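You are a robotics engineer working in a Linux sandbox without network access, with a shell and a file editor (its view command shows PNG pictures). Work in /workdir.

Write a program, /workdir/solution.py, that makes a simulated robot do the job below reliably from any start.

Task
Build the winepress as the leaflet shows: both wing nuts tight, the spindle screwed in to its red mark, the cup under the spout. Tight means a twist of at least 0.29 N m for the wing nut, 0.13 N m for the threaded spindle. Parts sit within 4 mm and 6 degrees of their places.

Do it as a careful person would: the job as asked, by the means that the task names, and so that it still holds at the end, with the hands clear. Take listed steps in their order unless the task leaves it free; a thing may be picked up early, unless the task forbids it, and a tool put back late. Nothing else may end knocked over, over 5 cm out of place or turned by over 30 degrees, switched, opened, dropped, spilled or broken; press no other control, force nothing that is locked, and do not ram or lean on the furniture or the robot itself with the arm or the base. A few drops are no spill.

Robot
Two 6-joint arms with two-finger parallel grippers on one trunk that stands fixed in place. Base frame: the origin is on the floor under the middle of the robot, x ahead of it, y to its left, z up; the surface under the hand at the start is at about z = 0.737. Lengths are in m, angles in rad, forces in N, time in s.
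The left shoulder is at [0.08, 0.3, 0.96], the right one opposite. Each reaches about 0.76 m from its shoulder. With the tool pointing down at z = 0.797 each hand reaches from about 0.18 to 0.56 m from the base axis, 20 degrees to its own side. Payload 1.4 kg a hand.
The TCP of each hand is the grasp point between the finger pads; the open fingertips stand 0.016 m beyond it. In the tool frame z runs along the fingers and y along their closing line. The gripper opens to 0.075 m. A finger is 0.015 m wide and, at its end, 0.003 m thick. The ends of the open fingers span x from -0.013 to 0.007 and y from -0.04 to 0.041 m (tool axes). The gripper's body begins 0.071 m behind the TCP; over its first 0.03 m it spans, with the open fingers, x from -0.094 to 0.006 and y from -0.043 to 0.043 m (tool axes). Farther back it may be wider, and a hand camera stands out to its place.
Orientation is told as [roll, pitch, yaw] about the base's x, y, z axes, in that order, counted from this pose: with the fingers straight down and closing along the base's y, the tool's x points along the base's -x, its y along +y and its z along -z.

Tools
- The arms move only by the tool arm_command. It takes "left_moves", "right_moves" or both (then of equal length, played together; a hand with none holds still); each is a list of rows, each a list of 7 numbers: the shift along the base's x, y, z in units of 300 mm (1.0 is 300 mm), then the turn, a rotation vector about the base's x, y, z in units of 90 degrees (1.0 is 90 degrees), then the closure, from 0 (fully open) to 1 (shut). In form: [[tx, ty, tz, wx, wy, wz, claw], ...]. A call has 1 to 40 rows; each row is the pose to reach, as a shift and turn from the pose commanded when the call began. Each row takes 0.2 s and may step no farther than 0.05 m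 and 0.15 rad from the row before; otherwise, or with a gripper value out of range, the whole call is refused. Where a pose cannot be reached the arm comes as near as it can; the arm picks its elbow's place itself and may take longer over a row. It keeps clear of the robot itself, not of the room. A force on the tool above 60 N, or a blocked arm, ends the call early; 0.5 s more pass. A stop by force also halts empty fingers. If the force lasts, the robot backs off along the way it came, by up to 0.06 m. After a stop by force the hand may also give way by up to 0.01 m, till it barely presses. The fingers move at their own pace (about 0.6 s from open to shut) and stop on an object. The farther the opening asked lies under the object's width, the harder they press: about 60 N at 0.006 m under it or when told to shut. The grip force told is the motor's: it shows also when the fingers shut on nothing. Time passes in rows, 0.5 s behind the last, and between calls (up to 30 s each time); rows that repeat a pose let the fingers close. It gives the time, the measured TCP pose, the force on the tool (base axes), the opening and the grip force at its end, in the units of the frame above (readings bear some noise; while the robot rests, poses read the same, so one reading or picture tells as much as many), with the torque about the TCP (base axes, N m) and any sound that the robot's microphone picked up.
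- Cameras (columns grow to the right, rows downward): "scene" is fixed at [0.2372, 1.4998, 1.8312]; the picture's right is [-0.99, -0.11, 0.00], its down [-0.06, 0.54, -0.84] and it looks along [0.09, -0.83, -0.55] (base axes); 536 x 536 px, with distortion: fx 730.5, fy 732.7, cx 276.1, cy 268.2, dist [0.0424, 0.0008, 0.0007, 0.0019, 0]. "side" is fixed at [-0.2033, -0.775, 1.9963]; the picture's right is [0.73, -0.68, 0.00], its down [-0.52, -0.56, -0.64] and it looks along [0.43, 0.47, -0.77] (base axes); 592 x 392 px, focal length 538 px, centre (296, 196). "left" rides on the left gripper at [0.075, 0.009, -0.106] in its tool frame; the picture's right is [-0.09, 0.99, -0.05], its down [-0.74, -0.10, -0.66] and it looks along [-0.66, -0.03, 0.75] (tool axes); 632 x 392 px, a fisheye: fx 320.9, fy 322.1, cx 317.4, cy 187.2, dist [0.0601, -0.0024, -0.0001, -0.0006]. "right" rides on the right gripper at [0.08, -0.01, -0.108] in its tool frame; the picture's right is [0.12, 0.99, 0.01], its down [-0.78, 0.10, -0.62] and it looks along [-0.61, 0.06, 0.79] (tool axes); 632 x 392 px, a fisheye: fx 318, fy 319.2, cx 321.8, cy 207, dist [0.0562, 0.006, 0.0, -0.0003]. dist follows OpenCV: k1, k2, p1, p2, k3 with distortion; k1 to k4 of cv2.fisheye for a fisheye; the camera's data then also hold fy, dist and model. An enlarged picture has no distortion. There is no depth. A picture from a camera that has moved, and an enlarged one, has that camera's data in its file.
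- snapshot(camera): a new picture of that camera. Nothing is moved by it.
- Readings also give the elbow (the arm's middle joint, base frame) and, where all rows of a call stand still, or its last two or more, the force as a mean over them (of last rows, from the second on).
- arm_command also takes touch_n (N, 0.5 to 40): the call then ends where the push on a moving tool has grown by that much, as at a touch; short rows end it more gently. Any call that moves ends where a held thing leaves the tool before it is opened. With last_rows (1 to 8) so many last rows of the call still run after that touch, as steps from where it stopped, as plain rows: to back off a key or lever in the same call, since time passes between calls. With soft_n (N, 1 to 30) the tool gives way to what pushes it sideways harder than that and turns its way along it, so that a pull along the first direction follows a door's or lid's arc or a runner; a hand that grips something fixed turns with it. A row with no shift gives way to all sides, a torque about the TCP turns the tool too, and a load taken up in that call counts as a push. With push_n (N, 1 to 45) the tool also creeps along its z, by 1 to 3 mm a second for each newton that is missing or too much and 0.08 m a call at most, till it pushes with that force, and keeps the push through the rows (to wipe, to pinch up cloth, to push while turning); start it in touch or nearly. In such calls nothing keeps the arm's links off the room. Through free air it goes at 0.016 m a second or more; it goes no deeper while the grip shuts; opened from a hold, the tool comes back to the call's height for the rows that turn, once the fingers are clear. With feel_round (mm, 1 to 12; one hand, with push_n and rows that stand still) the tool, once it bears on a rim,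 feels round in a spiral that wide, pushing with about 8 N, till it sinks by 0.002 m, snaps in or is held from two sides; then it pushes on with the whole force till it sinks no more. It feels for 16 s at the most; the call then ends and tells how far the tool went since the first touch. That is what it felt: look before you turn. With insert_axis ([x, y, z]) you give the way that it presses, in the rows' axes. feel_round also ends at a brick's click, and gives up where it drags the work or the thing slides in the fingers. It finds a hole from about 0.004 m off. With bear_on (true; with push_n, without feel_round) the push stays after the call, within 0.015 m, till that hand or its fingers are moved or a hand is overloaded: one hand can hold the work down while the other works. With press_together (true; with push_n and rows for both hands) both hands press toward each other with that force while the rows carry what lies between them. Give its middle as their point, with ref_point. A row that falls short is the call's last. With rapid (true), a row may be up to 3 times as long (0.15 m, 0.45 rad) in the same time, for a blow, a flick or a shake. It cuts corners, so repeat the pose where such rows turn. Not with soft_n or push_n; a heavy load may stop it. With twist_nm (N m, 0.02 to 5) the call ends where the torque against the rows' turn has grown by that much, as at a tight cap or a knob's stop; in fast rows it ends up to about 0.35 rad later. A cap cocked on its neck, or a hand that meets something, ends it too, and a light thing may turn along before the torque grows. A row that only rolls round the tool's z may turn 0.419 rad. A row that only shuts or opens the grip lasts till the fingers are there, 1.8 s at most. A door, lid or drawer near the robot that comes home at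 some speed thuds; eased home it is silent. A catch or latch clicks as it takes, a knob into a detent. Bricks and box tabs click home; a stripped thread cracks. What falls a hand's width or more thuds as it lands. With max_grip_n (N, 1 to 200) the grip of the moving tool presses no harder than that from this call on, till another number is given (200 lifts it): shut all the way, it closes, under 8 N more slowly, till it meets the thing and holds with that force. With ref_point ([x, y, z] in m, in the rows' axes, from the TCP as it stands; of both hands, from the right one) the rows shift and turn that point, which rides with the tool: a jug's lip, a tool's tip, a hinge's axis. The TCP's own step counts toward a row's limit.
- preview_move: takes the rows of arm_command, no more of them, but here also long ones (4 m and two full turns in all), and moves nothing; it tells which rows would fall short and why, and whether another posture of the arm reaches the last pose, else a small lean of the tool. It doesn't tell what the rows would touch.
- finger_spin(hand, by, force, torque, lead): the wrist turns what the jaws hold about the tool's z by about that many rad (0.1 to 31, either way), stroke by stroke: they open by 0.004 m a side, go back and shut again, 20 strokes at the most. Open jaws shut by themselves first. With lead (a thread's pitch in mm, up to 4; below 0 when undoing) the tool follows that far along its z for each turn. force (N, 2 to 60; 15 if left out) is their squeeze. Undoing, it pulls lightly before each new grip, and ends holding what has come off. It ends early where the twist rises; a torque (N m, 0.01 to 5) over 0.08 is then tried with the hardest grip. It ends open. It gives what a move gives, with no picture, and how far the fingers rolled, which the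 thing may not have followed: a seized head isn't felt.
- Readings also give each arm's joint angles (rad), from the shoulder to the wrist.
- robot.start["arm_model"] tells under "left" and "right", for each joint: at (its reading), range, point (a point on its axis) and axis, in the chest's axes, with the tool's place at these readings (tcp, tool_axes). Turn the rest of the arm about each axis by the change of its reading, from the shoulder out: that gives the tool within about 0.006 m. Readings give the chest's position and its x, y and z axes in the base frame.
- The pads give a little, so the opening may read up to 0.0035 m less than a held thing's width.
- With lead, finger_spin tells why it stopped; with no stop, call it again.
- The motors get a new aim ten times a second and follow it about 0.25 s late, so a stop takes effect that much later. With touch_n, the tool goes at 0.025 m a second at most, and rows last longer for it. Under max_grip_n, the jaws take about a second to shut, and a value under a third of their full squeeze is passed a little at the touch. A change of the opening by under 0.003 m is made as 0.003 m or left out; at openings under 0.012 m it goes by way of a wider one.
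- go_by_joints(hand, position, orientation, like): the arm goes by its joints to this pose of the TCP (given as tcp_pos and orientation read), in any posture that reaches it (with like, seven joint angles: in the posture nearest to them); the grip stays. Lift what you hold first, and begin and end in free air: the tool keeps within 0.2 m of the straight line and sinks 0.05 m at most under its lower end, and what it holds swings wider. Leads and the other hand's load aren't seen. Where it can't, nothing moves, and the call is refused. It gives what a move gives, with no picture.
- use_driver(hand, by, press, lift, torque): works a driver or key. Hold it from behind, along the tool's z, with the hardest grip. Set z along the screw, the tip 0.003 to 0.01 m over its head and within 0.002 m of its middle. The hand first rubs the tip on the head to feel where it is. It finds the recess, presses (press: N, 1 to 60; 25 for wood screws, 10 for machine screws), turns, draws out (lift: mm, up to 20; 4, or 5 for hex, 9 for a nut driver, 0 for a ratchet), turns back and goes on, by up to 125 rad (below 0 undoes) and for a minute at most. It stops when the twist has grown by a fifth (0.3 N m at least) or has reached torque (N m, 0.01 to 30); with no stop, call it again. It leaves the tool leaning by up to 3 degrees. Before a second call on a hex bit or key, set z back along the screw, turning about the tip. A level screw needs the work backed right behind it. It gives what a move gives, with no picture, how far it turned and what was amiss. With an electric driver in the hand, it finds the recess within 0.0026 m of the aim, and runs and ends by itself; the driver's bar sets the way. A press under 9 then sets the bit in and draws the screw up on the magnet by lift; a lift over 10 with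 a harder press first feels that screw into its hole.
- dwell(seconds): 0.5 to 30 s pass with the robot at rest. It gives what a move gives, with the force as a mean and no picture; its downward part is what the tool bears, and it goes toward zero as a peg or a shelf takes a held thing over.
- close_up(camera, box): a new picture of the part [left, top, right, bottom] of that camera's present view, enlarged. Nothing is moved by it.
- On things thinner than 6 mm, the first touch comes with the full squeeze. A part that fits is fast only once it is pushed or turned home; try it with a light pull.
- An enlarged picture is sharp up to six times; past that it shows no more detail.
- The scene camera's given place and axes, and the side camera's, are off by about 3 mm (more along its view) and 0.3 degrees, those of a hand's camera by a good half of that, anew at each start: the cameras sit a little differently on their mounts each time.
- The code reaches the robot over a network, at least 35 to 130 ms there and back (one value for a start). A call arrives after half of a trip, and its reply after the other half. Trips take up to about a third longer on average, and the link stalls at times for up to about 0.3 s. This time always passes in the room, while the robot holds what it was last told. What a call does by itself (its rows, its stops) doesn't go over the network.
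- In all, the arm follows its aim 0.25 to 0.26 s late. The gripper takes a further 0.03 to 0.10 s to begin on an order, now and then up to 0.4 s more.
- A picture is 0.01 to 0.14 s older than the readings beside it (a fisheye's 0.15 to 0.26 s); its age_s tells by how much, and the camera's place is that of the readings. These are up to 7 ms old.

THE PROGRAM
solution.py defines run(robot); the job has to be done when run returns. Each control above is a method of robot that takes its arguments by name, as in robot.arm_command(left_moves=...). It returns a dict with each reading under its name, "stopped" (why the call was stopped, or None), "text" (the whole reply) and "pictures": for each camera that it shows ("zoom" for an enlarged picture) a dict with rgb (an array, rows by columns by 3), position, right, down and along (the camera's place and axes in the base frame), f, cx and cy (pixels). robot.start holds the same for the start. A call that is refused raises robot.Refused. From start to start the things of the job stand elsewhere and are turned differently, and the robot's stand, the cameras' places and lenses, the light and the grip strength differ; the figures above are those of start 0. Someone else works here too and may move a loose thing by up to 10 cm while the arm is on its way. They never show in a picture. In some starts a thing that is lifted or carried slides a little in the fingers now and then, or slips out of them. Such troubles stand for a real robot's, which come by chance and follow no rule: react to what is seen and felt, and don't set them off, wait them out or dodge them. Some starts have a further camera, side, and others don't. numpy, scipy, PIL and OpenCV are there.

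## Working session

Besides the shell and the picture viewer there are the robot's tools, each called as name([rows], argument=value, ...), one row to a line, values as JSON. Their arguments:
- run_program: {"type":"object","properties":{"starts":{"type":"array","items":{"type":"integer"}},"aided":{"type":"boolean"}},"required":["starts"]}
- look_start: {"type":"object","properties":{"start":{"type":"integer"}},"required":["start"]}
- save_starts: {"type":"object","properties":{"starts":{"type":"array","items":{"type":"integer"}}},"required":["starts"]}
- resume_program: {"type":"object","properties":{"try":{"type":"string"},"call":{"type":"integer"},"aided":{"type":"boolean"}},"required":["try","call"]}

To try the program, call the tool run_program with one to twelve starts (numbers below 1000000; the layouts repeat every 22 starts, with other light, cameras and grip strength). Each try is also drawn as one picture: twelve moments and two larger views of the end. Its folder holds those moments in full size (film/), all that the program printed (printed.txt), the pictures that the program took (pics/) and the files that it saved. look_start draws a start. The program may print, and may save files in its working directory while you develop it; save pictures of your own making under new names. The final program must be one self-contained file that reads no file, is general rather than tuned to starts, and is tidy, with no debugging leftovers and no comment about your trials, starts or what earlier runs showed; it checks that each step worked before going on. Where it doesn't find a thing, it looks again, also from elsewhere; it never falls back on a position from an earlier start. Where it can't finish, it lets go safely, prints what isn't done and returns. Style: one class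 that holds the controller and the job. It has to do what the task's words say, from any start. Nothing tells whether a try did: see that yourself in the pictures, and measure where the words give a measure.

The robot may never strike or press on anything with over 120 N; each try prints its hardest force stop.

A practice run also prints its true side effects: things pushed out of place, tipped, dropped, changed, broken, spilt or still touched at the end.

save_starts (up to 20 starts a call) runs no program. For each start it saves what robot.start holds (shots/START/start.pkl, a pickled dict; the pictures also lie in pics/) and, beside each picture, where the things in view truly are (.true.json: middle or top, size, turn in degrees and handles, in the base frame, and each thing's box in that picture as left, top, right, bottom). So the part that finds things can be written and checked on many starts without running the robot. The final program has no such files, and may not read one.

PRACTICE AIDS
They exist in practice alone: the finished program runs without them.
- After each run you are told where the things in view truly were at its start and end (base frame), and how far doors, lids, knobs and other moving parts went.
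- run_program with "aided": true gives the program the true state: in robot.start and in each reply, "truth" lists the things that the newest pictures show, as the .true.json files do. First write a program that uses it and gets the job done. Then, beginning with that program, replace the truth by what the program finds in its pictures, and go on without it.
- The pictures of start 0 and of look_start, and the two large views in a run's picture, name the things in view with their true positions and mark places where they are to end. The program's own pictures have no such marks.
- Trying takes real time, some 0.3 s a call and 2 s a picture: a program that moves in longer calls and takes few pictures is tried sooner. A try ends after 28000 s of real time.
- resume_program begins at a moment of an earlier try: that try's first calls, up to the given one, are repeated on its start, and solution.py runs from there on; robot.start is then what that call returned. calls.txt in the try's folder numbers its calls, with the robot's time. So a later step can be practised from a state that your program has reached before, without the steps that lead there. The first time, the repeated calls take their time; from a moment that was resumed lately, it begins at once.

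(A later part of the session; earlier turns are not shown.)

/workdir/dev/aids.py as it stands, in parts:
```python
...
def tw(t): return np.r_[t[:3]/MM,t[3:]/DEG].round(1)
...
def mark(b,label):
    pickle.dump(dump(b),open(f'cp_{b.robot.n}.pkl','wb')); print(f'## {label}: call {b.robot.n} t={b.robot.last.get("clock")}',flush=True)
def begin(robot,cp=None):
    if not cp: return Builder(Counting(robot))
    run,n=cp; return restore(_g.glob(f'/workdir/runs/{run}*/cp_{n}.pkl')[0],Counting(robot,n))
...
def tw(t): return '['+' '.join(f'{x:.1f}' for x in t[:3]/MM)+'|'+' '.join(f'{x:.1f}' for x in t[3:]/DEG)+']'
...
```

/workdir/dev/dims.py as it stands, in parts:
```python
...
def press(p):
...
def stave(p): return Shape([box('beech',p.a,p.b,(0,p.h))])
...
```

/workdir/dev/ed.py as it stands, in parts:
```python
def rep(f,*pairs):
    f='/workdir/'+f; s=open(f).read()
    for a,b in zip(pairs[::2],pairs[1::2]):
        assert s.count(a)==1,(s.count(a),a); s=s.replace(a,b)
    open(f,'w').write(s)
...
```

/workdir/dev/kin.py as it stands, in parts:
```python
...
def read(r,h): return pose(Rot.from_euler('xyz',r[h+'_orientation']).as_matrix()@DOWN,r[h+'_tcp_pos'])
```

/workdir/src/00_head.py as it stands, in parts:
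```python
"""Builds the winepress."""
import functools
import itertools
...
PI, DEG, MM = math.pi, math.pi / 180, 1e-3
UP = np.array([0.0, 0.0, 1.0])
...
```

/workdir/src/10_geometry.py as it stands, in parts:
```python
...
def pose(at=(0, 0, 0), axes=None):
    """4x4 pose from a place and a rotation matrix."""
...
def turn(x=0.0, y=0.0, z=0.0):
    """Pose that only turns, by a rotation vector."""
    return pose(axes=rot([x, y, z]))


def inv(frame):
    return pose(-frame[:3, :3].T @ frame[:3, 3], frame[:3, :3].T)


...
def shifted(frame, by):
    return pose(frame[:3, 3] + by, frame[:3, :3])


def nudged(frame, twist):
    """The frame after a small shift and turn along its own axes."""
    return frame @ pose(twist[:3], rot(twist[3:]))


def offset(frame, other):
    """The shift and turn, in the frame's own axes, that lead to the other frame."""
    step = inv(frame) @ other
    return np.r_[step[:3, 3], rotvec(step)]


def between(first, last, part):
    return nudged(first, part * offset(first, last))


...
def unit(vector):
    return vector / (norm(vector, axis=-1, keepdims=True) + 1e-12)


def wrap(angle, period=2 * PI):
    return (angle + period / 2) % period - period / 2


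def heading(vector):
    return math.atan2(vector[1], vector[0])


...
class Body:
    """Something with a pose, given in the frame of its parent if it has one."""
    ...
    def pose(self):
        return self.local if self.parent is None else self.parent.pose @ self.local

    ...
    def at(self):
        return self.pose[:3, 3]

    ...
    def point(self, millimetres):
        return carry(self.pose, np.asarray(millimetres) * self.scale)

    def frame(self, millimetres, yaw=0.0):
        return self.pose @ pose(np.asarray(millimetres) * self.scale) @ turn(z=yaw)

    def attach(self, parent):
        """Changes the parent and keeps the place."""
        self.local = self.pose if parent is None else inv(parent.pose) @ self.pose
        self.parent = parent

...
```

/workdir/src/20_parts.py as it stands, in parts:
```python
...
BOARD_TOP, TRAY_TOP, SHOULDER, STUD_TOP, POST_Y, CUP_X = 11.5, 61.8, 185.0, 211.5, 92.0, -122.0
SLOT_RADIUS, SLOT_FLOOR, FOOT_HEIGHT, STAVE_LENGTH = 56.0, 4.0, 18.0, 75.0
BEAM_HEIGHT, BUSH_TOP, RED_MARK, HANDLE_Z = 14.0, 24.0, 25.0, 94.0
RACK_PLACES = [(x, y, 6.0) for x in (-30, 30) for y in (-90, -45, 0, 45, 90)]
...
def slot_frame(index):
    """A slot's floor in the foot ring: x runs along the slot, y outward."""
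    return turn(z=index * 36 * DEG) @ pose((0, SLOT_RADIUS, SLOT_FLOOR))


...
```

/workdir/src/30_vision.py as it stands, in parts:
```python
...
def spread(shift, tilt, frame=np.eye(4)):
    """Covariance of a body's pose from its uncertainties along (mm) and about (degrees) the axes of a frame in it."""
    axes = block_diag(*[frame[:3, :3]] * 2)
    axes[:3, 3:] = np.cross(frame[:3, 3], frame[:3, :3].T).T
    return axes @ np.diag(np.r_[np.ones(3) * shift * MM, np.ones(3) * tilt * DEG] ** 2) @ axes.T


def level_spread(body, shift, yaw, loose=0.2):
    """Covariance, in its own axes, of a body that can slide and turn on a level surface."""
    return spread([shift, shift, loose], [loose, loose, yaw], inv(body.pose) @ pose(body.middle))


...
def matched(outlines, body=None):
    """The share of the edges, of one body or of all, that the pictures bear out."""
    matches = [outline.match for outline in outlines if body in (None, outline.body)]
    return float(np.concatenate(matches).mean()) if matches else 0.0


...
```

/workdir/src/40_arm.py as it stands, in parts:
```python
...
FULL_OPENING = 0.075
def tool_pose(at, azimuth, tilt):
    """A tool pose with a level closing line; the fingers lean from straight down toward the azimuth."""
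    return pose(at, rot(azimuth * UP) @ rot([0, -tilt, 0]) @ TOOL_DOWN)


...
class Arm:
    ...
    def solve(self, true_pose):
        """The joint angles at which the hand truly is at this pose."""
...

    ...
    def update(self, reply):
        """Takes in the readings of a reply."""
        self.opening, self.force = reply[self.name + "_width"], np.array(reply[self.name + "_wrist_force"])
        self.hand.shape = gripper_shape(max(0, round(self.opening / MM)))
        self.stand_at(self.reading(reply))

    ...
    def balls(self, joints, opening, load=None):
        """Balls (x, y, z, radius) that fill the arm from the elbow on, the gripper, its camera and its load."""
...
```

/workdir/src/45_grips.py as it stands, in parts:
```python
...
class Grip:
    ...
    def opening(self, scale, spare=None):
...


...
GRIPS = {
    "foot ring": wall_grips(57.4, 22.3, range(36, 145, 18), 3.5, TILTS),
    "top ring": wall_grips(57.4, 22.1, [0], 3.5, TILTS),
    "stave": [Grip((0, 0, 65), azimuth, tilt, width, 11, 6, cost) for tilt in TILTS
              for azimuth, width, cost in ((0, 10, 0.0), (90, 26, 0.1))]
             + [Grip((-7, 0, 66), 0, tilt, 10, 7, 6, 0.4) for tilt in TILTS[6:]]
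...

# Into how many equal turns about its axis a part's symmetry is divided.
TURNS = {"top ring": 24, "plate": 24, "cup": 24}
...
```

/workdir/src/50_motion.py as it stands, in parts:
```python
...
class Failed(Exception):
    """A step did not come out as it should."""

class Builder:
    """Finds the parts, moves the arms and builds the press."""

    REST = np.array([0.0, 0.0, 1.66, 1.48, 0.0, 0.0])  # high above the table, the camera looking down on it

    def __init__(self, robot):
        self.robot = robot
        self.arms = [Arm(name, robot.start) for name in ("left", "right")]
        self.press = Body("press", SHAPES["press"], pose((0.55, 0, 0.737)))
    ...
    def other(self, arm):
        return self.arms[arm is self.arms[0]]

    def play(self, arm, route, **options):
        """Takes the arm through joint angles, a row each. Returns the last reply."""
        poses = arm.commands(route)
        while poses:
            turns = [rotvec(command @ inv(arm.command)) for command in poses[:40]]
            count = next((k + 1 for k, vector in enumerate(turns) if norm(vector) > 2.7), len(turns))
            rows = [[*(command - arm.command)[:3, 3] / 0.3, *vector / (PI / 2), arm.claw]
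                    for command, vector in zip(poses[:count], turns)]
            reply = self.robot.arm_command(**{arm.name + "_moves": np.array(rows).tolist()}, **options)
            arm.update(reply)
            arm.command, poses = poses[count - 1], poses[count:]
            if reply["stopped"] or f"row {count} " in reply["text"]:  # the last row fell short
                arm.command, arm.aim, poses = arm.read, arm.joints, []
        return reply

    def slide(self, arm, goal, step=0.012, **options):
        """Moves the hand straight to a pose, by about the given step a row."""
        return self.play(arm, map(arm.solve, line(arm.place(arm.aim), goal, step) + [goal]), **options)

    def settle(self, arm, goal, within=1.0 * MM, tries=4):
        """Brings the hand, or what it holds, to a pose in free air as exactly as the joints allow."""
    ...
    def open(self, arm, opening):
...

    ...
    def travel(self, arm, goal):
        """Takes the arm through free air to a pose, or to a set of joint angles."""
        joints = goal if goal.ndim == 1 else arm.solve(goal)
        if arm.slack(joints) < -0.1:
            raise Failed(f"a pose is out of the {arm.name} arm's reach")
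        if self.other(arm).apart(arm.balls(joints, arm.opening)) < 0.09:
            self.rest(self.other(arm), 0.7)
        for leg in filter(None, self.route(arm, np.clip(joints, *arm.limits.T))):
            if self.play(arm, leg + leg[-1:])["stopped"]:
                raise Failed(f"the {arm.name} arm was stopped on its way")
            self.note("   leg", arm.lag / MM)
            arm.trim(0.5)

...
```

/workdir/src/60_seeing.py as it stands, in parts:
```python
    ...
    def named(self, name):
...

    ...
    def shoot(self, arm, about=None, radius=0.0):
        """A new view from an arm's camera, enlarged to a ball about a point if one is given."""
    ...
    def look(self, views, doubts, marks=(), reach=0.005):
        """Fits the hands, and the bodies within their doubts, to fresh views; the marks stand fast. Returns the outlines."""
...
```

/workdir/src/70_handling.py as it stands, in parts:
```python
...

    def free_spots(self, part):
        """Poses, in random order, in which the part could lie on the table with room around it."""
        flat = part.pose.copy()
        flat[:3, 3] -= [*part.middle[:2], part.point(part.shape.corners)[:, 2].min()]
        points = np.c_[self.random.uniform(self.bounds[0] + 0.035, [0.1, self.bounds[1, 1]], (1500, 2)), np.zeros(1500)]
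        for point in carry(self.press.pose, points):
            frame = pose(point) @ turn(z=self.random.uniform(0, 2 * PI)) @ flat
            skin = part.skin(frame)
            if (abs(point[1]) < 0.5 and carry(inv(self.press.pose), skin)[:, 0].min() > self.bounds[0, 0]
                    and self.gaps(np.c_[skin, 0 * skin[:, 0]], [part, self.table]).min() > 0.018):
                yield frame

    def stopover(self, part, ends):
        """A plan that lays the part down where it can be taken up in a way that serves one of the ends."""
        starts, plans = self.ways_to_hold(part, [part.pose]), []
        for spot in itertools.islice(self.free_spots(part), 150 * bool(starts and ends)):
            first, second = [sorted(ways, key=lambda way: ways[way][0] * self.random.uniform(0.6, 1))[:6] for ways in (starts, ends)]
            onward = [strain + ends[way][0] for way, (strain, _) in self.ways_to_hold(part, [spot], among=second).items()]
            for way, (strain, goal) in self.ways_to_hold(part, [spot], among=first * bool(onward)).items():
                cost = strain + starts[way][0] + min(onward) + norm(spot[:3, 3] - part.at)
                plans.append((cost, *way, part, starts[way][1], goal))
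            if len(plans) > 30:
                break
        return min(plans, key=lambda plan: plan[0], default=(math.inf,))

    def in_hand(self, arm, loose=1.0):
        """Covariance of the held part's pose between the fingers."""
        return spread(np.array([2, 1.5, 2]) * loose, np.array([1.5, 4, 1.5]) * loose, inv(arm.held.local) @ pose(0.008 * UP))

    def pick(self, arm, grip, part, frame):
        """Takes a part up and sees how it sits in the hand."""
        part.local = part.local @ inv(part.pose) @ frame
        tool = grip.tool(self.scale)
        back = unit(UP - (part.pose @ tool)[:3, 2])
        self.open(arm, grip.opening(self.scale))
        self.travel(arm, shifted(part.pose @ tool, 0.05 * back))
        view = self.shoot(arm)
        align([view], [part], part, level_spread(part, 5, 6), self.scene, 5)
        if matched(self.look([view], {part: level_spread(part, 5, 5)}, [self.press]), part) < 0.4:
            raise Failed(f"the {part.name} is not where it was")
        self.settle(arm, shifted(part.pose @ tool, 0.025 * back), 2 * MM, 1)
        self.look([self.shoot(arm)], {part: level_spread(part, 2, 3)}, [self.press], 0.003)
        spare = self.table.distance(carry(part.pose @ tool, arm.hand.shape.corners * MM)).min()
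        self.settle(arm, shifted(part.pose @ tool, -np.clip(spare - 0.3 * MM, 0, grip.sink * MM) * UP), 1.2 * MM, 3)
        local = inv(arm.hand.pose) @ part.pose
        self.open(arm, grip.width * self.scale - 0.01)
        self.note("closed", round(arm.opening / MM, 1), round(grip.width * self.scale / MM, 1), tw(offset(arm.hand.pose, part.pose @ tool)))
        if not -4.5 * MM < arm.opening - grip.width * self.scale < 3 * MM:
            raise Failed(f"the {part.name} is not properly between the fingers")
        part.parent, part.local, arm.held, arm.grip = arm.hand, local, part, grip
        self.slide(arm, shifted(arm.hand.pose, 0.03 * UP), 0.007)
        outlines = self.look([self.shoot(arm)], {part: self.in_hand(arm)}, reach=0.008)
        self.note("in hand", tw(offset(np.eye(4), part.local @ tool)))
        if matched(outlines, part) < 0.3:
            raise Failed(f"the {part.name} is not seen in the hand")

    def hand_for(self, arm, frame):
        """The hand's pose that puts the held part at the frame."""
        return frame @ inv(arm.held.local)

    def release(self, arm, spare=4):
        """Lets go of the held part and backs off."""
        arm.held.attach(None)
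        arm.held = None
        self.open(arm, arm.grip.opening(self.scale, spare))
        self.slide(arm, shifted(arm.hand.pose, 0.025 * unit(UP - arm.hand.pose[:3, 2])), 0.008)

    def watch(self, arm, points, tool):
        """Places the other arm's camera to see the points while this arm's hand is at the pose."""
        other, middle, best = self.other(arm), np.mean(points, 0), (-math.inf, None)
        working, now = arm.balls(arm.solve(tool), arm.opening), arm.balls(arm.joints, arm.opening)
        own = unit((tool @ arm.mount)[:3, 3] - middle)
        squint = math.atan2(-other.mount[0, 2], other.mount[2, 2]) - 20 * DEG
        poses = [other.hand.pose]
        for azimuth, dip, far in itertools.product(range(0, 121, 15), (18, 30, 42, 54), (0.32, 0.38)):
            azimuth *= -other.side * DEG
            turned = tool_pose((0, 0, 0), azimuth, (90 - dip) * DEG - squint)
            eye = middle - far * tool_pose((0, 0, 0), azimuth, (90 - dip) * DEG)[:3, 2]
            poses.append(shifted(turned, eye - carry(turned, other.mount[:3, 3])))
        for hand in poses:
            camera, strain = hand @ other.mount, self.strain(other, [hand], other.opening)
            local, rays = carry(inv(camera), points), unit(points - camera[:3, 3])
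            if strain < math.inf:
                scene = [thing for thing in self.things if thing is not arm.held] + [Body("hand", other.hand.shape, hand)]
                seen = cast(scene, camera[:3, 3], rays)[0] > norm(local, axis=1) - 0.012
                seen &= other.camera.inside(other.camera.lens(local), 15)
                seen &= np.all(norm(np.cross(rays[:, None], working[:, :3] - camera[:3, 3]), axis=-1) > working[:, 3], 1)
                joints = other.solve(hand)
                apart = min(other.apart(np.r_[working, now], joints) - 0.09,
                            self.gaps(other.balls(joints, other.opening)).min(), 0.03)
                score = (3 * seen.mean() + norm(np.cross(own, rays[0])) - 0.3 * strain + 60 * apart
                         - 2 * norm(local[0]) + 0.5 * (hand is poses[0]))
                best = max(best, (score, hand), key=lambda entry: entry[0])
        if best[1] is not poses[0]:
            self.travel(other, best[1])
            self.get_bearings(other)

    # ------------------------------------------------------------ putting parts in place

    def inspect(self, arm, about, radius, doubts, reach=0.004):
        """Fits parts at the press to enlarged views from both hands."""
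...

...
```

View /workdir/tmp/m1.png

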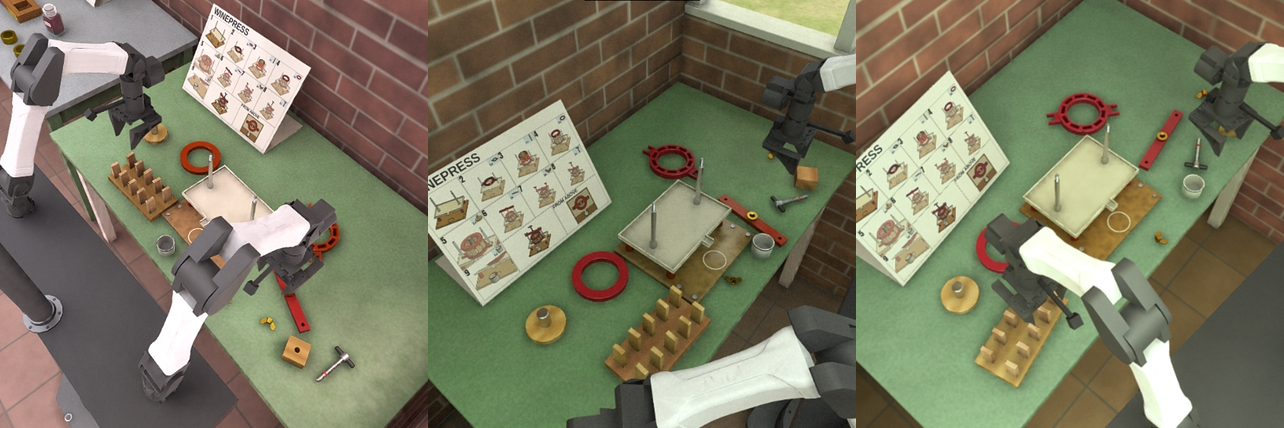

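```bash
cd /workdir && cat dev/ed.py && cp -r src src_bak1 && cat > tmp/e.py <<'EOF'
exec(open('/workdir/dev/ed.py').read())
rep('src/10_geometry.py','''    def frame(self, millimetres, yaw=0.0):
        return self.pose @ pose(np.asarray(millimetres) * self.scale) @ turn(z=yaw)
''','''    def spot(self, x, y, z, yaw=0.0):
        """A frame that is fixed to the body, at a place given in its millimetres."""
        return Body("spot", None, pose(np.array([x, y, z]) * self.scale) @ turn(z=yaw), self)
''','''def between(first, last, part):
    return nudged(first, part * offset(first, last))
''','''def swung(frame, point, angle):
    """The frame after a turn about the upright through a point."""
    return pose(point) @ turn(z=angle) @ pose(-point) @ frame
''')
rep('src/40_arm.py','''        self.opening, self.force = reply[self.name + "_width"], np.array(reply[self.name + "_wrist_force"])
''','''        self.opening, self.force, self.torque = [np.array(reply[self.name + key])[()]
                                                 for key in ("_width", "_wrist_force", "_ft_torque")]
''')
rep('src/50_motion.py','''            arm.update(reply)
''','''            for each in self.arms:
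                each.update(reply)
''','''                arm.command, arm.aim, poses = arm.read, arm.joints, []
''','''                arm.command, arm.aim, poses = arm.read, arm.joints, []
        if arm.held and arm.opening < (1 - arm.claw) * FULL_OPENING + 0.003:
            lost, arm.held = arm.held, None
            self.things.remove(lost)
            raise Failed(f"the {lost.name} slipped out of the fingers")
''','''leg + leg[-1:])''','''leg + leg[-1:] * 3)''')
t=open('src/45_grips.py').read()
t=t[:t.index('# Into how many')]+'''# In how many turns about its axis a part is alike.
TURNS = {"top ring": 24, "plate": 24, "cup": 24}
FIRST_TURN = 70 * DEG  # by this much a thread has taken


class Thread:
    """How a part is screwed home: its pitch (mm), the twists (N m) that it needs and that it gets, and the holds on it.

    A hold is a height on the part and its width there; the holds take turns every quarter of the way round."""

    def __init__(self, pitch, needed, twist, holds):
        self.pitch, self.needed, self.twist, self.holds = pitch, needed, twist, holds


THREADS = {"wing nut": Thread(1.25, 0.29, 0.46, [(9, 16), (16, 41.6)]), "spindle": Thread(3.0, 0.13, 0.24, [(58, 11.7)])}
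'''
open('src/45_grips.py','w').write(t)

t=open('src/70_handling.py').read()
def part(a,b): return t[t.index('    def '+a):t.index('    def '+b)]
new='''    # ------------------------------------------------------------ choosing how to hold a part

    def ways_to_hold(self, part, path, seated=False, among=None):
        """For each arm and grip that can take the part through the poses of a path: the least strain, and the part's turn."""
        found, saved = {}, (part.parent, part.local)
        threaded = seated and part.name in THREADS
        for angle in np.linspace(0, 2 * PI, 24 if threaded else TURNS.get(part.name, 2), endpoint=False):
            frames = [frame @ turn(z=angle) for frame in path]
            part.parent, part.local = None, frames[-1]
            for arm, grip in itertools.product(self.arms, GRIPS[part.name]) if among is None else among:
                stages = frames[:-1] + [shifted(frames[-1], seated * grip.above * MM * UP)]
                stages += [frames[-1] @ turn(z=-FIRST_TURN)] * threaded
                tools = [stage @ grip.tool(self.scale) for stage in stages]
                strain = self.strain(arm, tools, grip.opening(self.scale, 3), [part] * seated) + grip.cost
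                if strain < found.get((arm, grip), [math.inf])[0]:
                    found[arm, grip] = strain, turn(z=angle)
        part.parent, part.local = saved
        return found

    def ways_to_lift(self, part, frame, among=None):
        return self.ways_to_hold(part, [shifted(frame, 0.025 * UP), frame], among=among)

    def plan(self, parts, ends):
        """The easiest move that takes one of the parts to its seat in one of the ways that serve there."""
        return min([Move(strain + ends[way][0], *way, part, part.pose @ spin, ends[way][1]) for part in parts
                    for way, (strain, spin) in self.ways_to_lift(part, part.pose, ends).items()], default=Move())

'''+part('free_spots','stopover')+'''    def stopover(self, part, ends):
        """A move that lays the part down where it can be taken up in a way that serves one of the ends."""
        starts, moves = self.ways_to_lift(part, part.pose), []
        for spot in itertools.islice(self.free_spots(part), 150 * bool(starts and ends)):
            first, second = [sorted(ways, key=lambda way: ways[way][0] * self.random.uniform(0.6, 1))[:6] for ways in (starts, ends)]
            onward = [strain + ends[way][0] for way, (strain, _) in self.ways_to_lift(part, spot, second).items()]
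            for way, (strain, spin) in self.ways_to_lift(part, spot, first * bool(onward)).items():
                cost = strain + starts[way][0] + min(onward) + norm(spot[:3, 3] - part.at)
                moves.append(Move(cost, *way, part, part.pose @ starts[way][1], spot @ spin))
            if len(moves) > 30:
                break
        return min(moves, default=Move())

    # ------------------------------------------------------------ taking parts up and laying them down

'''+part('in_hand','hand_for').replace('def pick(self, arm, grip, part, frame):','def pick(self, move):').replace('''        part.local = part.local @ inv(part.pose) @ frame
''','''        arm, grip, part = move.arm, move.grip, move.part
        part.local = part.local @ inv(part.pose) @ move.start
''')+part('hand_for','release')+'''    def release(self, arm, spare=4):
        """Lets go of the held part and backs off."""
        self.play(arm, [arm.joints])
        arm.held.attach(None)
        arm.held = None
        self.open(arm, arm.grip.opening(self.scale, spare))
        self.slide(arm, shifted(arm.hand.pose, 0.025 * unit(UP - arm.hand.pose[:3, 2])), 0.008)

    def lay_down(self, arm, frame):
        """Lays the held part on the table."""
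        part = arm.held
        self.travel(arm, self.hand_for(arm, shifted(frame, 0.025 * UP)))
        self.look([self.shoot(arm)], {part: self.in_hand(arm, 0.6)}, [self.press])
        self.settle(arm, self.hand_for(arm, shifted(frame, 0.008 * UP)), 1.5 * MM, 2)
        self.slide(arm, self.hand_for(arm, shifted(frame, -0.004 * UP)), 0.002)
        self.release(arm, 8)
        part.local = shifted(frame, (part.at - frame[:3, 3]) * [1, 1, 0])

    def fetch(self, name, path):
        """Takes up a part in a way that serves for its path into the press, if need be by way of other places."""
        for stops in range(4):
            parts = [part for part in self.named(name) if part.parent is not self.press]
            parts = [part for part in parts if part.parent is None] or parts
            if not parts:
                raise Failed(f"no {name} is found")
            ends = self.ways_to_hold(parts[0], [shifted(path[0].pose, 0.01 * UP), path[-1].pose], True)
            move = self.plan(parts, ends)
            detour = self.stopover(parts[0], ends) if move.strain > 3.5 + 3 * stops else Move()
            self.note("plan", name, *[(round(m.strain, 1), m.arm.name, m.grip.azimuth, m.grip.tilt, m.grip.above) for m in (move, detour) if m.arm])
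            if move.strain < detour.strain:
                self.pick(move)
                return move
            if not detour.arm:
                break
            self.pick(detour)
            self.lay_down(detour.arm, detour.end)
        raise Failed(f"no way to take the {name} to its place")
'''
open('src/70_handling.py','w').write(new)
w=t[t.index('    def watch'):t.index('    # ------------------------------------------------------------ putting')]
w=w.replace('def watch(self, arm, points, tool):','def watch(self, arm, points, tools):').replace("while this arm's hand is at the pose.","with this hand at its first pose, and clear of all of them.")
w=w.replace('''        working, now = arm.balls(arm.solve(tool), arm.opening), arm.balls(arm.joints, arm.opening)
        own = unit((tool @ arm.mount)[:3, 3] - middle)
''','''        working, *swept = [arm.balls(arm.solve(tool), arm.opening) for tool in [*tools, arm.hand.pose]]
        own = unit((tools[0] @ arm.mount)[:3, 3] - middle)
''').replace('np.r_[working, now]','np.vstack([working, *swept])')
open('src/75_placing.py','w').write('''    # ------------------------------------------------------------ putting parts in place

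'''+w+'''    def inspect(self, arm, part, doubts, reach=0.004):
        """Fits a part at the press, and what else is in doubt, to enlarged views from both hands; tells how well."""
        views = [self.shoot(each, part.middle - 0.01 * UP, part.radius + 0.025) for each in (arm, self.other(arm))]
        marks = [thing for thing in self.things if thing.parent is self.press and thing.name in ("foot ring", "beam")]
        return matched(self.look(views, doubts, [self.press] + [mark for mark in marks if mark not in doubts], reach), part)

    def line_up(self, arm, gate):
        """Brings the held part, by sight, to just above a frame on its path."""
        part, base = arm.held, gate.parent
        within = 0.7 * MM + 0.005 * part.radius
        for attempt in range(6):
            doubts = {part: self.in_hand(arm, 0.25 if attempt else 0.6)}
            if base is not self.press:
                doubts[base] = level_spread(base, 0.5, 0.3, 0.05)
            if self.inspect(arm, part, doubts, 0.003 if attempt else 0.006) < 0.25:
                raise Failed(f"the {part.name} is not seen in the hand")
            goal = shifted(gate.pose, 0.003 * UP)
            error = offset(part.pose, goal)
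            self.note("line up", tw(error))
            if math.hypot(*error[:2], 0.4 * error[2], 0.5 * part.radius * norm(error[3:])) < within * (1 + 0.15 * attempt):
                return
            self.settle(arm, self.hand_for(arm, goal), 0.8 * within)

    def seek(self, arm, gate):
        """Lowers the held part past a frame at which it may catch, feeling about if it does; tells whether it passed."""
        part = arm.held
        aim = self.hand_for(arm, shifted(gate.pose, -0.005 * UP))
        self.slide(arm, aim, 0.0015)
        circle = [0.0015 * np.array([math.cos(angle), math.sin(angle), 0]) for angle in np.linspace(0, 2 * PI, 7)]
        for attempt in range(7):
            if attempt % 3 == 2:
                self.inspect(arm, part, {part: self.in_hand(arm, 0.4)})
            error = part.at - gate.at
            self.note("seek", tw(offset(gate.pose, part.pose)), arm.force)
            if error[2] < -0.003:
                return True
            aim = shifted(aim, -0.6 * error * [1, 1, 0] - 0.0005 * UP)
            self.play(arm, [arm.solve(shifted(aim, step)) for step in circle + [0]])
        return False

    def sits(self, part, seat, above=0.0):
        """Whether a part is at its seat, or at most so far above it."""
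        error = offset(seat.pose, part.pose)
        self.note("seat", tw(error))
        return (norm(error[:2]) < 3 * MM and error[2] < above + 2.5 * MM
                and norm(error[3:5 if part.name in (*TURNS, *THREADS) else 6]) < 5.5 * DEG)

    def lower(self, arm, path):
        """Takes the held part from above its path down to its seat at the path's end."""
        part, above = arm.held, arm.grip.above * MM
        for _ in range(4):
            for gate, onward in zip(path, path[1:]):
                self.line_up(arm, gate)
                drop = gate.at[2] - onward.at[2]
                if drop > 0.004 and not self.seek(arm, gate):
                    break
                height = above - 0.004 if onward is path[-1] else 0.003 + 0.05 * drop
                self.slide(arm, self.hand_for(arm, shifted(onward.pose, height * UP)), 0.003 + 0.04 * drop)
            else:
                self.inspect(arm, part, {part: self.in_hand(arm, 0.4)})
                if self.sits(part, path[-1], above + 0.002):
                    return
            path = path[path.index(gate):]
            self.slide(arm, self.hand_for(arm, shifted(gate.pose, 0.005 * UP)), 0.003)
        raise Failed(f"the {part.name} does not go into its place")

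    def put(self, arm, path):
        """Puts the held part into the press along a path of frames, lets go and sees that it sits."""
        part, seat = arm.held, path[-1]
        start = self.hand_for(arm, shifted(path[0].pose, 0.012 * UP))
        tools = [start, self.hand_for(arm, seat.pose), swung(start, seat.at, -FIRST_TURN * (part.name in THREADS))]
        skin = part.skin(path[0].pose)
        self.watch(arm, np.r_[[path[0].at], skin[::len(skin) // 12 + 1]], tools)
        self.travel(arm, start)
        self.lower(arm, path)
        if part.name in THREADS:
            self.start_thread(arm, seat)
        self.release(arm, 15 if part.name in THREADS else 4)
        part.local = shifted(part.pose, (seat.at - part.at) * UP)
        if self.inspect(arm, part, {part: spread(2, 2)}, 0.006) < 0.3 or not self.sits(part, seat):
            raise Failed(f"the {part.name} does not sit in its place")
        part.attach(self.press)
''')
open('src/80_screwing.py','w').write('''    # ------------------------------------------------------------ screwing

    def circle(self, arm, tool, axis, first, last, pace=0.1):
        """Swings a hand pose about the upright through a point, from one angle to another."""
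        angles = np.linspace(first, last, int(abs(last - first) / pace) + 2)[1:]
        self.play(arm, [arm.solve(swung(tool, axis, angle)) for angle in angles])

    def start_thread(self, arm, seat):
        """Turns the held part under a light push until a light pull no longer lifts it."""
        part = arm.held
        tool = self.hand_for(arm, shifted(seat.pose, -0.003 * UP))
        end = -FIRST_TURN
        while end > -2.0 and self.strain(arm, [swung(tool, seat.at, end - 0.1)], arm.opening, [part]) < 2:
            end -= 0.1
        for _ in range(4):
            self.circle(arm, tool, seat.at, 0, end, 0.08)
            self.slide(arm, shifted(swung(tool, seat.at, end), 0.008 * UP), 0.002)
            self.inspect(arm, part, {part: self.in_hand(arm, 0.4)})
            risen = part.at[2] - seat.at[2]
            self.note("thread", round(end / DEG), round(risen / MM, 1), arm.force)
            self.slide(arm, swung(tool, seat.at, end), 0.002)
            if risen < 0.002:
                return
            self.circle(arm, tool, seat.at, end, 0, 0.08)
        raise Failed(f"the {part.name}'s thread does not take")

    def hold_on(self, part, height, azimuth, tilt):
        """The hand's pose with the fingers on both sides of an upright part's axis."""
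        return tool_pose(part.point((0, 0, height)), azimuth, tilt * DEG) @ pose(-0.01 * UP)

    def sweep(self, part, seat):
        """The arm, the tilt and the widest span of azimuths in which a hand can go round the part, all its way down."""
        best, (height, width) = (0.0,), np.array(THREADS[part.name].holds).T
        for arm, tilt in itertools.product(self.arms, (54, 62, 70, 78, 86)):
            worth = 0.0
            for azimuth in heading(part.at - arm.base) + np.arange(-65, 66, 5) * DEG:
                tool = self.hold_on(part, height.min(), azimuth, tilt)
                strain = self.strain(arm, [tool, shifted(tool, seat.at - part.at)], (width.max() + 16) * MM, [part])
                first = first if worth else azimuth
                worth = worth + 1 - 0.2 * strain if strain < 2.5 else 0.0
                best = max(best, (worth, arm, tilt, first, azimuth), key=lambda entry: entry[0])
        if not best[0]:
            raise Failed(f"no room to turn the {part.name}")
        return best[1:]

    def stroke(self, arm, part, seat, tool, angle, idle):
        """Turns the gripped part clockwise by the angle or until it is tight; returns the twists that were felt."""
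        thread, turned, twists = THREADS[part.name], 0.0, [idle]
        while turned < angle and twists[-1] < idle + thread.twist:
            step = max(2.5, (idle + thread.twist - twists[-1]) / 0.033) * DEG
            step = min(angle - turned, step if part.at[2] - seat.at[2] < 0.002 else 0.9)
            self.circle(arm, tool, seat.at, -turned, -turned - step, 0.03 + 0.1 * step)
            turned += step + 1e-9
            twists.append((arm.torque + np.cross(arm.hand.at - seat.at, arm.force))[2])
        return twists[1:]

    def tighten(self, part, seat):
        """Screws a part whose thread has taken down to its seat, stroke by stroke, and tightens it."""
        thread, idling, firm = THREADS[part.name], [0.03], 0
        arm, tilt, low, high = self.sweep(part, seat)
        self.note("sweep", arm.name, tilt, round(low / DEG), round(high / DEG))
        error = offset(seat.pose, part.pose)
        part.local = seat.local @ pose(error[2] * UP) @ turn(z=error[5])
        height, width = thread.holds[-1]
        wide = max(0.04, width * self.scale + 0.015)
        self.open(arm, wide)
        self.watch(arm, part.skin(part.pose), [self.hold_on(part, height, azimuth, tilt) for azimuth in np.linspace(high, low, 4)])
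        tool = self.hold_on(part, height, low, tilt)
        self.travel(arm, tool @ pose(-0.025 * UP))
        self.inspect(arm, part, {part: spread([0.05, 0.05, 1], [0.1, 0.1, 10])}, 0.006)
        self.slide(arm, tool, 0.006)
        for _ in range(60):
            quarters = math.floor((high + 0.1 - heading(part.pose[:3, 0])) / (PI / 2))
            azimuth = heading(part.pose[:3, 0]) + quarters * PI / 2
            if len(thread.holds) == 1 or azimuth < low + 0.3:
                quarters, azimuth = quarters + 1, high
            height, width = thread.holds[quarters % len(thread.holds)]
            self.circle(arm, self.hold_on(part, height, 0, tilt), seat.at, heading(tool[:3, 2]), azimuth, 0.12)
            if self.inspect(arm, part, {part: spread([0.05, 0.05, 0.7], [0.1, 0.1, 10])}, 0.006) < 0.25:
                raise Failed(f"the {part.name} is no longer seen on its thread")
            tool = self.hold_on(part, height, azimuth, tilt)
            self.settle(arm, tool, 2 * MM, 2)
            self.open(arm, width * self.scale - 0.012)
            before = heading(arm.hand.pose[:3, 2])
            twists = self.stroke(arm, part, seat, tool, azimuth - low, np.median(idling))
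            turned = wrap(heading(arm.hand.pose[:3, 2]) - before)
            self.note("stroke", round((part.at - seat.at)[2] / MM, 1), round(arm.opening / MM, 1), round(turned / DEG), np.round(np.array(twists) * 100).astype(int))
            tool = swung(tool, seat.at, turned)
            self.open(arm, wide)
            home, twist = part.at[2] - seat.at[2] < 0.002, twists[-1] - np.median(idling)
            firm = firm + 1 if home and twist > 1.25 * thread.needed else 0
            part.local = part.local @ turn(z=turned) @ pose(turned / (2 * PI) * thread.pitch * MM * UP)
            if firm and (twist > thread.twist or firm > 2):
                self.slide(arm, shifted(tool @ pose(-0.03 * UP), 0.005 * UP), 0.008)
                return
            idling += twists[-1:] * (not home)
        raise Failed(f"the {part.name} does not get tight")
''')
open('src/90_job.py','w').write('''    # ------------------------------------------------------------ the job

    def install(self, name, *path):
        """Puts a part of that name into the press along a path of frames; returns the part."""
        move = self.fetch(name, path)
        self.put(move.arm, [Body("gate", None, gate.local @ move.end, gate.parent) for gate in path])
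        part = move.part
        if name not in ("stave", *THREADS):
            error = offset(path[-1].pose, part.pose @ inv(move.end)) * [1, 1, 0, 0, 0, name not in TURNS] * (name != "beam")
            part.local = inv(self.press.pose) @ nudged(path[-1].pose, error)
        return part

    def fitted(self, name):
        return [part for part in self.named(name) if part.parent is self.press]

    def set_foot_ring(self):
        self.install("foot ring", *[self.press.spot(0, 0, z, PI / 2) for z in (STUD_TOP, CONE_TOP, TRAY_TOP)])

    def set_stave(self):
        """Fills the farthest empty slot."""
        foot = self.fitted("foot ring")[0]
        slots = [[foot.spot(*slot_frame(k)[:2, 3], z, k * 36 * DEG) for z in (FOOT_HEIGHT, SLOT_FLOOR)] for k in range(10)]
        empty = [slot for slot in slots if all(norm(stave.at - slot[1].at) > 0.01 for stave in self.fitted("stave"))]
        self.install("stave", *max(empty, key=lambda slot: slot[0].at[0]))

    def set_top_ring(self):
        tops = SLOT_FLOOR + STAVE_LENGTH
        self.install("top ring", *[self.fitted("foot ring")[0].spot(0, 0, z) for z in (tops, tops - GROOVE)])

    def set_plate(self):
        foot, top = self.fitted("foot ring")[0], self.fitted("top ring")[0]
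        self.install("plate", top.spot(0, 0, TOP_HEIGHT), foot.spot(0, 0, FOOT_HEIGHT), foot.spot(0, 0, 0))

    def set_beam(self):
        self.install("beam", *[self.press.spot(0, 0, z, PI / 2) for z in (STUD_TOP, SHOULDER)])

    def set_screw(self, name, y, top, taken, home):
        """Starts a threaded part, unless it is on its thread already, and screws it home."""
        top, taken, home = [self.press.spot(0, y, z) for z in (top, taken, home)]
        started = [part for part in self.fitted(name) if norm(part.at - home.at) < 0.03]
        self.tighten(started[0] if started else self.install(name, top, taken), home)

    def set_nut(self, side):
        self.set_screw("wing nut", side * POST_Y, STUD_TOP, STUD_TOP - 6, SHOULDER + BEAM_HEIGHT)

    def set_spindle(self):
        bush = SHOULDER + BUSH_TOP
        self.set_screw("spindle", 0, bush, bush - 10, bush - RED_MARK)

    def set_cup(self):
        self.install("cup", *[self.press.spot(x, 0, BOARD_TOP) for x in (CUP_X - 24, CUP_X, CUP_X)])

    def steps(self):
        return [("find the parts", self.survey), ("set the foot ring", self.set_foot_ring),
                *[(f"set stave {k + 1}", self.set_stave) for k in range(10)],
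                ("set the top ring", self.set_top_ring), ("set the plate", self.set_plate), ("set the beam", self.set_beam),
                ("tighten the left wing nut", lambda: self.set_nut(1)), ("tighten the right wing nut", lambda: self.set_nut(-1)),
                ("screw in the spindle", self.set_spindle), ("set the cup", self.set_cup)]
''')
rep('src/20_parts.py','BEAM_HEIGHT, BUSH_TOP, RED_MARK, HANDLE_Z = 14.0, 24.0, 25.0, 94.0','CONE_TOP, TOP_HEIGHT, GROOVE = 84.0, 15.2, 9.0\nBEAM_HEIGHT, BUSH_TOP, RED_MARK, HANDLE_Z = 13.7, 23.8, 25.0, 94.0')
rep('src/50_motion.py','''class Builder:''','''@dataclasses.dataclass
class Move:
    """An arm takes a part, standing at a start pose, by a grip; the end is its pose on the table or its turn at its seat."""
    strain: float = math.inf
    arm: Arm = None
    grip: Grip = None
    part: Body = None
    start: np.ndarray = None
    end: np.ndarray = None

    def __lt__(self, other):
        return self.strain < other.strain


class Builder:''')
rep('src/00_head.py','import functools','import dataclasses\nimport functools')
EOF
python3 tmp/e.py
cat > dev/go.py <<'EOF'
CP=None; FIRST=0; LAST=99; ONLY=None
def run(robot):
    import traceback
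    b=begin(robot,CP); out=sys.stdout; sys.stdout=open('log.txt','w'); t0=time.time()
    try:
        for k,(what,step) in enumerate(b.steps()):
            if (k in ONLY) if ONLY else FIRST<=k<=LAST:
                step(); mark(b,f'{k} {what} real {time.time()-t0:.0f}')
    except Exception as e:
        traceback.print_exc(file=sys.stdout); mark(b,'FAIL'); print('FAIL',k,what,repr(e),file=out)
    sys.stdout=out; print('calls',b.robot.n,'real',round(time.time()-t0))
EOF
python3 dev/build.py dev/go.py
```

```text
def rep(f,*pairs):
    f='/workdir/'+f; s=open(f).read()
    for a,b in zip(pairs[::2],pairs[1::2]):
        assert s.count(a)==1,(s.count(a),a); s=s.replace(a,b)
    open(f,'w').write(s)
def func(f,name,text):
    """replace a def (any indent) by text"""
    import re
    f='/workdir/'+f; L=open(f).read().split('\n'); i=[k for k,l in enumerate(L) if re.match(r'\s*def '+name+r'\(',l)]; assert len(i)==1,name; i=i[0]
    ind=len(L[i])-len(L[i].lstrip()); j=i+1
    while j<len(L) and (not L[j].strip() or len(L[j])-len(L[j].lstrip())>ind): j+=1
    while not L[j-1].strip(): j-=1
    open(f,'w').write('\n'.join(L[:i]+(text.strip('\n').split('\n') if text else [])+L[j+(not text):]))
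1865 lines
```

run_program(starts=[13,12,11])

```text
start 13: the program ran to its end; ended at 322 s after 228 calls; force stops 0; side effects: none; picture: runs/033_start13/film.png
truly, at the start (base frame, m): slotted foot ring middle [0.658, -0.249, 0.75], turned 41.0 degrees; beech stave middle [0.344, 0.292, 0.783], turned -180.0 degrees; beech stave middle [0.344, 0.248, 0.783], turned -180.0 degrees; beech stave middle [0.344, 0.204, 0.783], turned -180.0 degrees; beech stave middle [0.345, 0.161, 0.783], turned -180.0 degrees; beech stave middle [0.345, 0.117, 0.783], turned -180.0 degrees; beech stave middle [0.402, 0.292, 0.783], turned -180.0 degrees; beech stave middle [0.402, 0.248, 0.783], turned -180.0 degrees; beech stave middle [0.403, 0.205, 0.783], turned -180.0 degrees; beech stave middle [0.403, 0.161, 0.783], turned -3.0 degrees; beech stave middle [0.403, 0.117, 0.783], turned -180.0 degrees; grooved top ring middle [0.592, 0.184, 0.749], turned -30.0 degrees; pressing plate middle [0.546, 0.364, 0.77], turned 73.0 degrees; cross beam middle [0.459, -0.326, 0.753], turned -115.0 degrees; juice cup middle [0.3, -0.005, 0.762], turned -94.0 degrees; wing nut middle [0.313, -0.228, 0.748], turned -15.0 degrees
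truly, at the end (base frame, m): slotted foot ring middle [0.51, -0.042, 0.81], turned 87.0 degrees; beech stave middle [0.344, 0.292, 0.783], turned -180.0 degrees; beech stave middle [0.344, 0.248, 0.783], turned -180.0 degrees; beech stave middle [0.564, -0.045, 0.841], turned 88.0 degrees; beech stave middle [0.529, 0.008, 0.841], turned 159.0 degrees; beech stave middle [0.552, -0.076, 0.841], turned -129.0 degrees; beech stave middle [0.402, 0.292, 0.783], turned -180.0 degrees; beech stave middle [0.402, 0.248, 0.783], turned -180.0 degrees; beech stave middle [0.402, 0.205, 0.783], turned -180.0 degrees; beech stave middle [0.403, 0.161, 0.783], turned -2.0 degrees; beech stave middle [0.555, -0.013, 0.841], turned 124.0 degrees; grooved top ring middle [0.592, 0.184, 0.749], turned -30.0 degrees; pressing plate middle [0.546, 0.364, 0.77], turned 73.0 degrees; cross beam middle [0.459, -0.326, 0.753], turned -115.0 degrees; juice cup middle [0.3, -0.005, 0.762], turned -94.0 degrees; wing nut middle [0.313, -0.228, 0.748], turned -15.0 degrees
FAIL 6 set stave 5 Failed('the stave is not properly between the fingers')
calls 228 real 379

start 12: the program ran to its end; ended at 730 s after 446 calls; force stops 1, the hardest at 78 N; side effects: winepress stave0 is still touched; picture: runs/033_start12/film.png
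truly, at the start (base frame, m): slotted foot ring middle [0.525, 0.188, 0.754], turned 144.0 degrees; beech stave middle [0.287, 0.385, 0.788], turned -15.0 degrees; beech stave middle [0.275, 0.343, 0.788], turned 163.0 degrees; beech stave middle [0.262, 0.301, 0.788], turned 163.0 degrees; beech stave middle [0.25, 0.259, 0.788], turned 163.0 degrees; beech stave middle [0.237, 0.217, 0.788], turned 163.0 degrees; beech stave middle [0.344, 0.369, 0.788], turned 163.0 degrees; beech stave middle [0.331, 0.326, 0.788], turned 166.0 degrees; beech stave middle [0.319, 0.284, 0.788], turned 163.0 degrees; beech stave middle [0.306, 0.242, 0.788], turned 163.0 degrees; beech stave middle [0.294, 0.2, 0.788], turned 163.0 degrees; grooved top ring middle [0.655, -0.172, 0.753], turned -92.0 degrees; pressing plate middle [0.483, 0.38, 0.775], turned -4.0 degrees; cross beam middle [0.429, -0.283, 0.757], turned -53.0 degrees; juice cup middle [0.275, -0.17, 0.766], turned -134.0 degrees; wing nut middle [0.247, -0.393, 0.753], turned 88.0 degrees
truly, at the end (base frame, m): slotted foot ring middle [0.455, -0.036, 0.815], turned 92.0 degrees; beech stave middle [0.238, 0.334, 0.945], turned -2.0 degrees; beech stave middle [0.474, -0.087, 0.846], turned 20.0 degrees; beech stave middle [0.267, 0.308, 0.788], turned 160.0 degrees; beech stave middle [0.251, 0.267, 0.788], turned 160.0 degrees; beech stave middle [0.235, 0.223, 0.788], turned 160.0 degrees; beech stave middle [0.501, -0.066, 0.846], turned 55.0 degrees; beech stave middle [0.499, -0.002, 0.846], turned 127.0 degrees; beech stave middle [0.32, 0.285, 0.788], turned 160.0 degrees; beech stave middle [0.471, 0.017, 0.846], turned 164.0 degrees; beech stave middle [0.51, -0.034, 0.846], turned 92.0 degrees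; grooved top ring middle [0.655, -0.172, 0.753], turned -92.0 degrees; pressing plate middle [0.483, 0.38, 0.775], turned -4.0 degrees; cross beam middle [0.429, -0.283, 0.757], turned -53.0 degrees; juice cup middle [0.275, -0.17, 0.766], turned -134.0 degrees; wing nut middle [0.247, -0.393, 0.753], turned 88.0 degrees
FAIL 7 set stave 6 Failed('the stave does not go into its place')
calls 446 real 879

start 11: the program ran to its end; ended at 166 s after 103 calls; force stops 0; side effects: none; picture: runs/033_start11/film.png
truly, at the start (base frame, m): slotted foot ring middle [0.686, -0.266, 0.756], turned 14.0 degrees; beech stave middle [0.329, 0.3, 0.79], turned -174.0 degrees; beech stave middle [0.334, 0.256, 0.79], turned -174.0 degrees; beech stave middle [0.338, 0.211, 0.79], turned 6.0 degrees; beech stave middle [0.343, 0.167, 0.79], turned -174.0 degrees; beech stave middle [0.348, 0.123, 0.79], turned -174.0 degrees; beech stave middle [0.388, 0.306, 0.79], turned -174.0 degrees; beech stave middle [0.393, 0.262, 0.79], turned -174.0 degrees; beech stave middle [0.397, 0.217, 0.79], turned -174.0 degrees; beech stave middle [0.402, 0.173, 0.79], turned -174.0 degrees; beech stave middle [0.406, 0.129, 0.79], turned -174.0 degrees; grooved top ring middle [0.587, 0.188, 0.755], turned -30.0 degrees; pressing plate middle [0.513, 0.397, 0.776], turned -95.0 degrees; cross beam middle [0.611, -0.477, 0.759], turned -166.0 degrees; juice cup middle [0.317, -0.001, 0.768], turned 72.0 degrees; wing nut middle [0.348, -0.109, 0.753], turned -83.0 degrees
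truly, at the end (base frame, m): slotted foot ring middle [0.538, -0.08, 0.817], turned 94.0 degrees; beech stave middle [0.329, 0.3, 0.79], turned -174.0 degrees; beech stave middle [0.334, 0.256, 0.79], turned -174.0 degrees; beech stave middle [0.447, -0.302, 0.752], turned -174.0 degrees; beech stave middle [0.343, 0.167, 0.79], turned -174.0 degrees; beech stave middle [0.348, 0.123, 0.79], turned -174.0 degrees; beech stave middle [0.388, 0.306, 0.79], turned -174.0 degrees; beech stave middle [0.393, 0.262, 0.79], turned -174.0 degrees; beech stave middle [0.397, 0.217, 0.79], turned -174.0 degrees; beech stave middle [0.402, 0.173, 0.79], turned -174.0 degrees; beech stave middle [0.406, 0.129, 0.79], turned -174.0 degrees; grooved top ring middle [0.587, 0.188, 0.755], turned -30.0 degrees; pressing plate middle [0.513, 0.397, 0.776], turned -95.0 degrees; cross beam middle [0.611, -0.477, 0.759], turned -166.0 degrees; juice cup middle [0.317, -0.001, 0.768], turned 72.0 degrees; wing nut middle [0.348, -0.109, 0.753], turned -83.0 degrees
FAIL 2 set stave 1 Failed('the stave slipped out of the fingers')
calls 103 real 187
```

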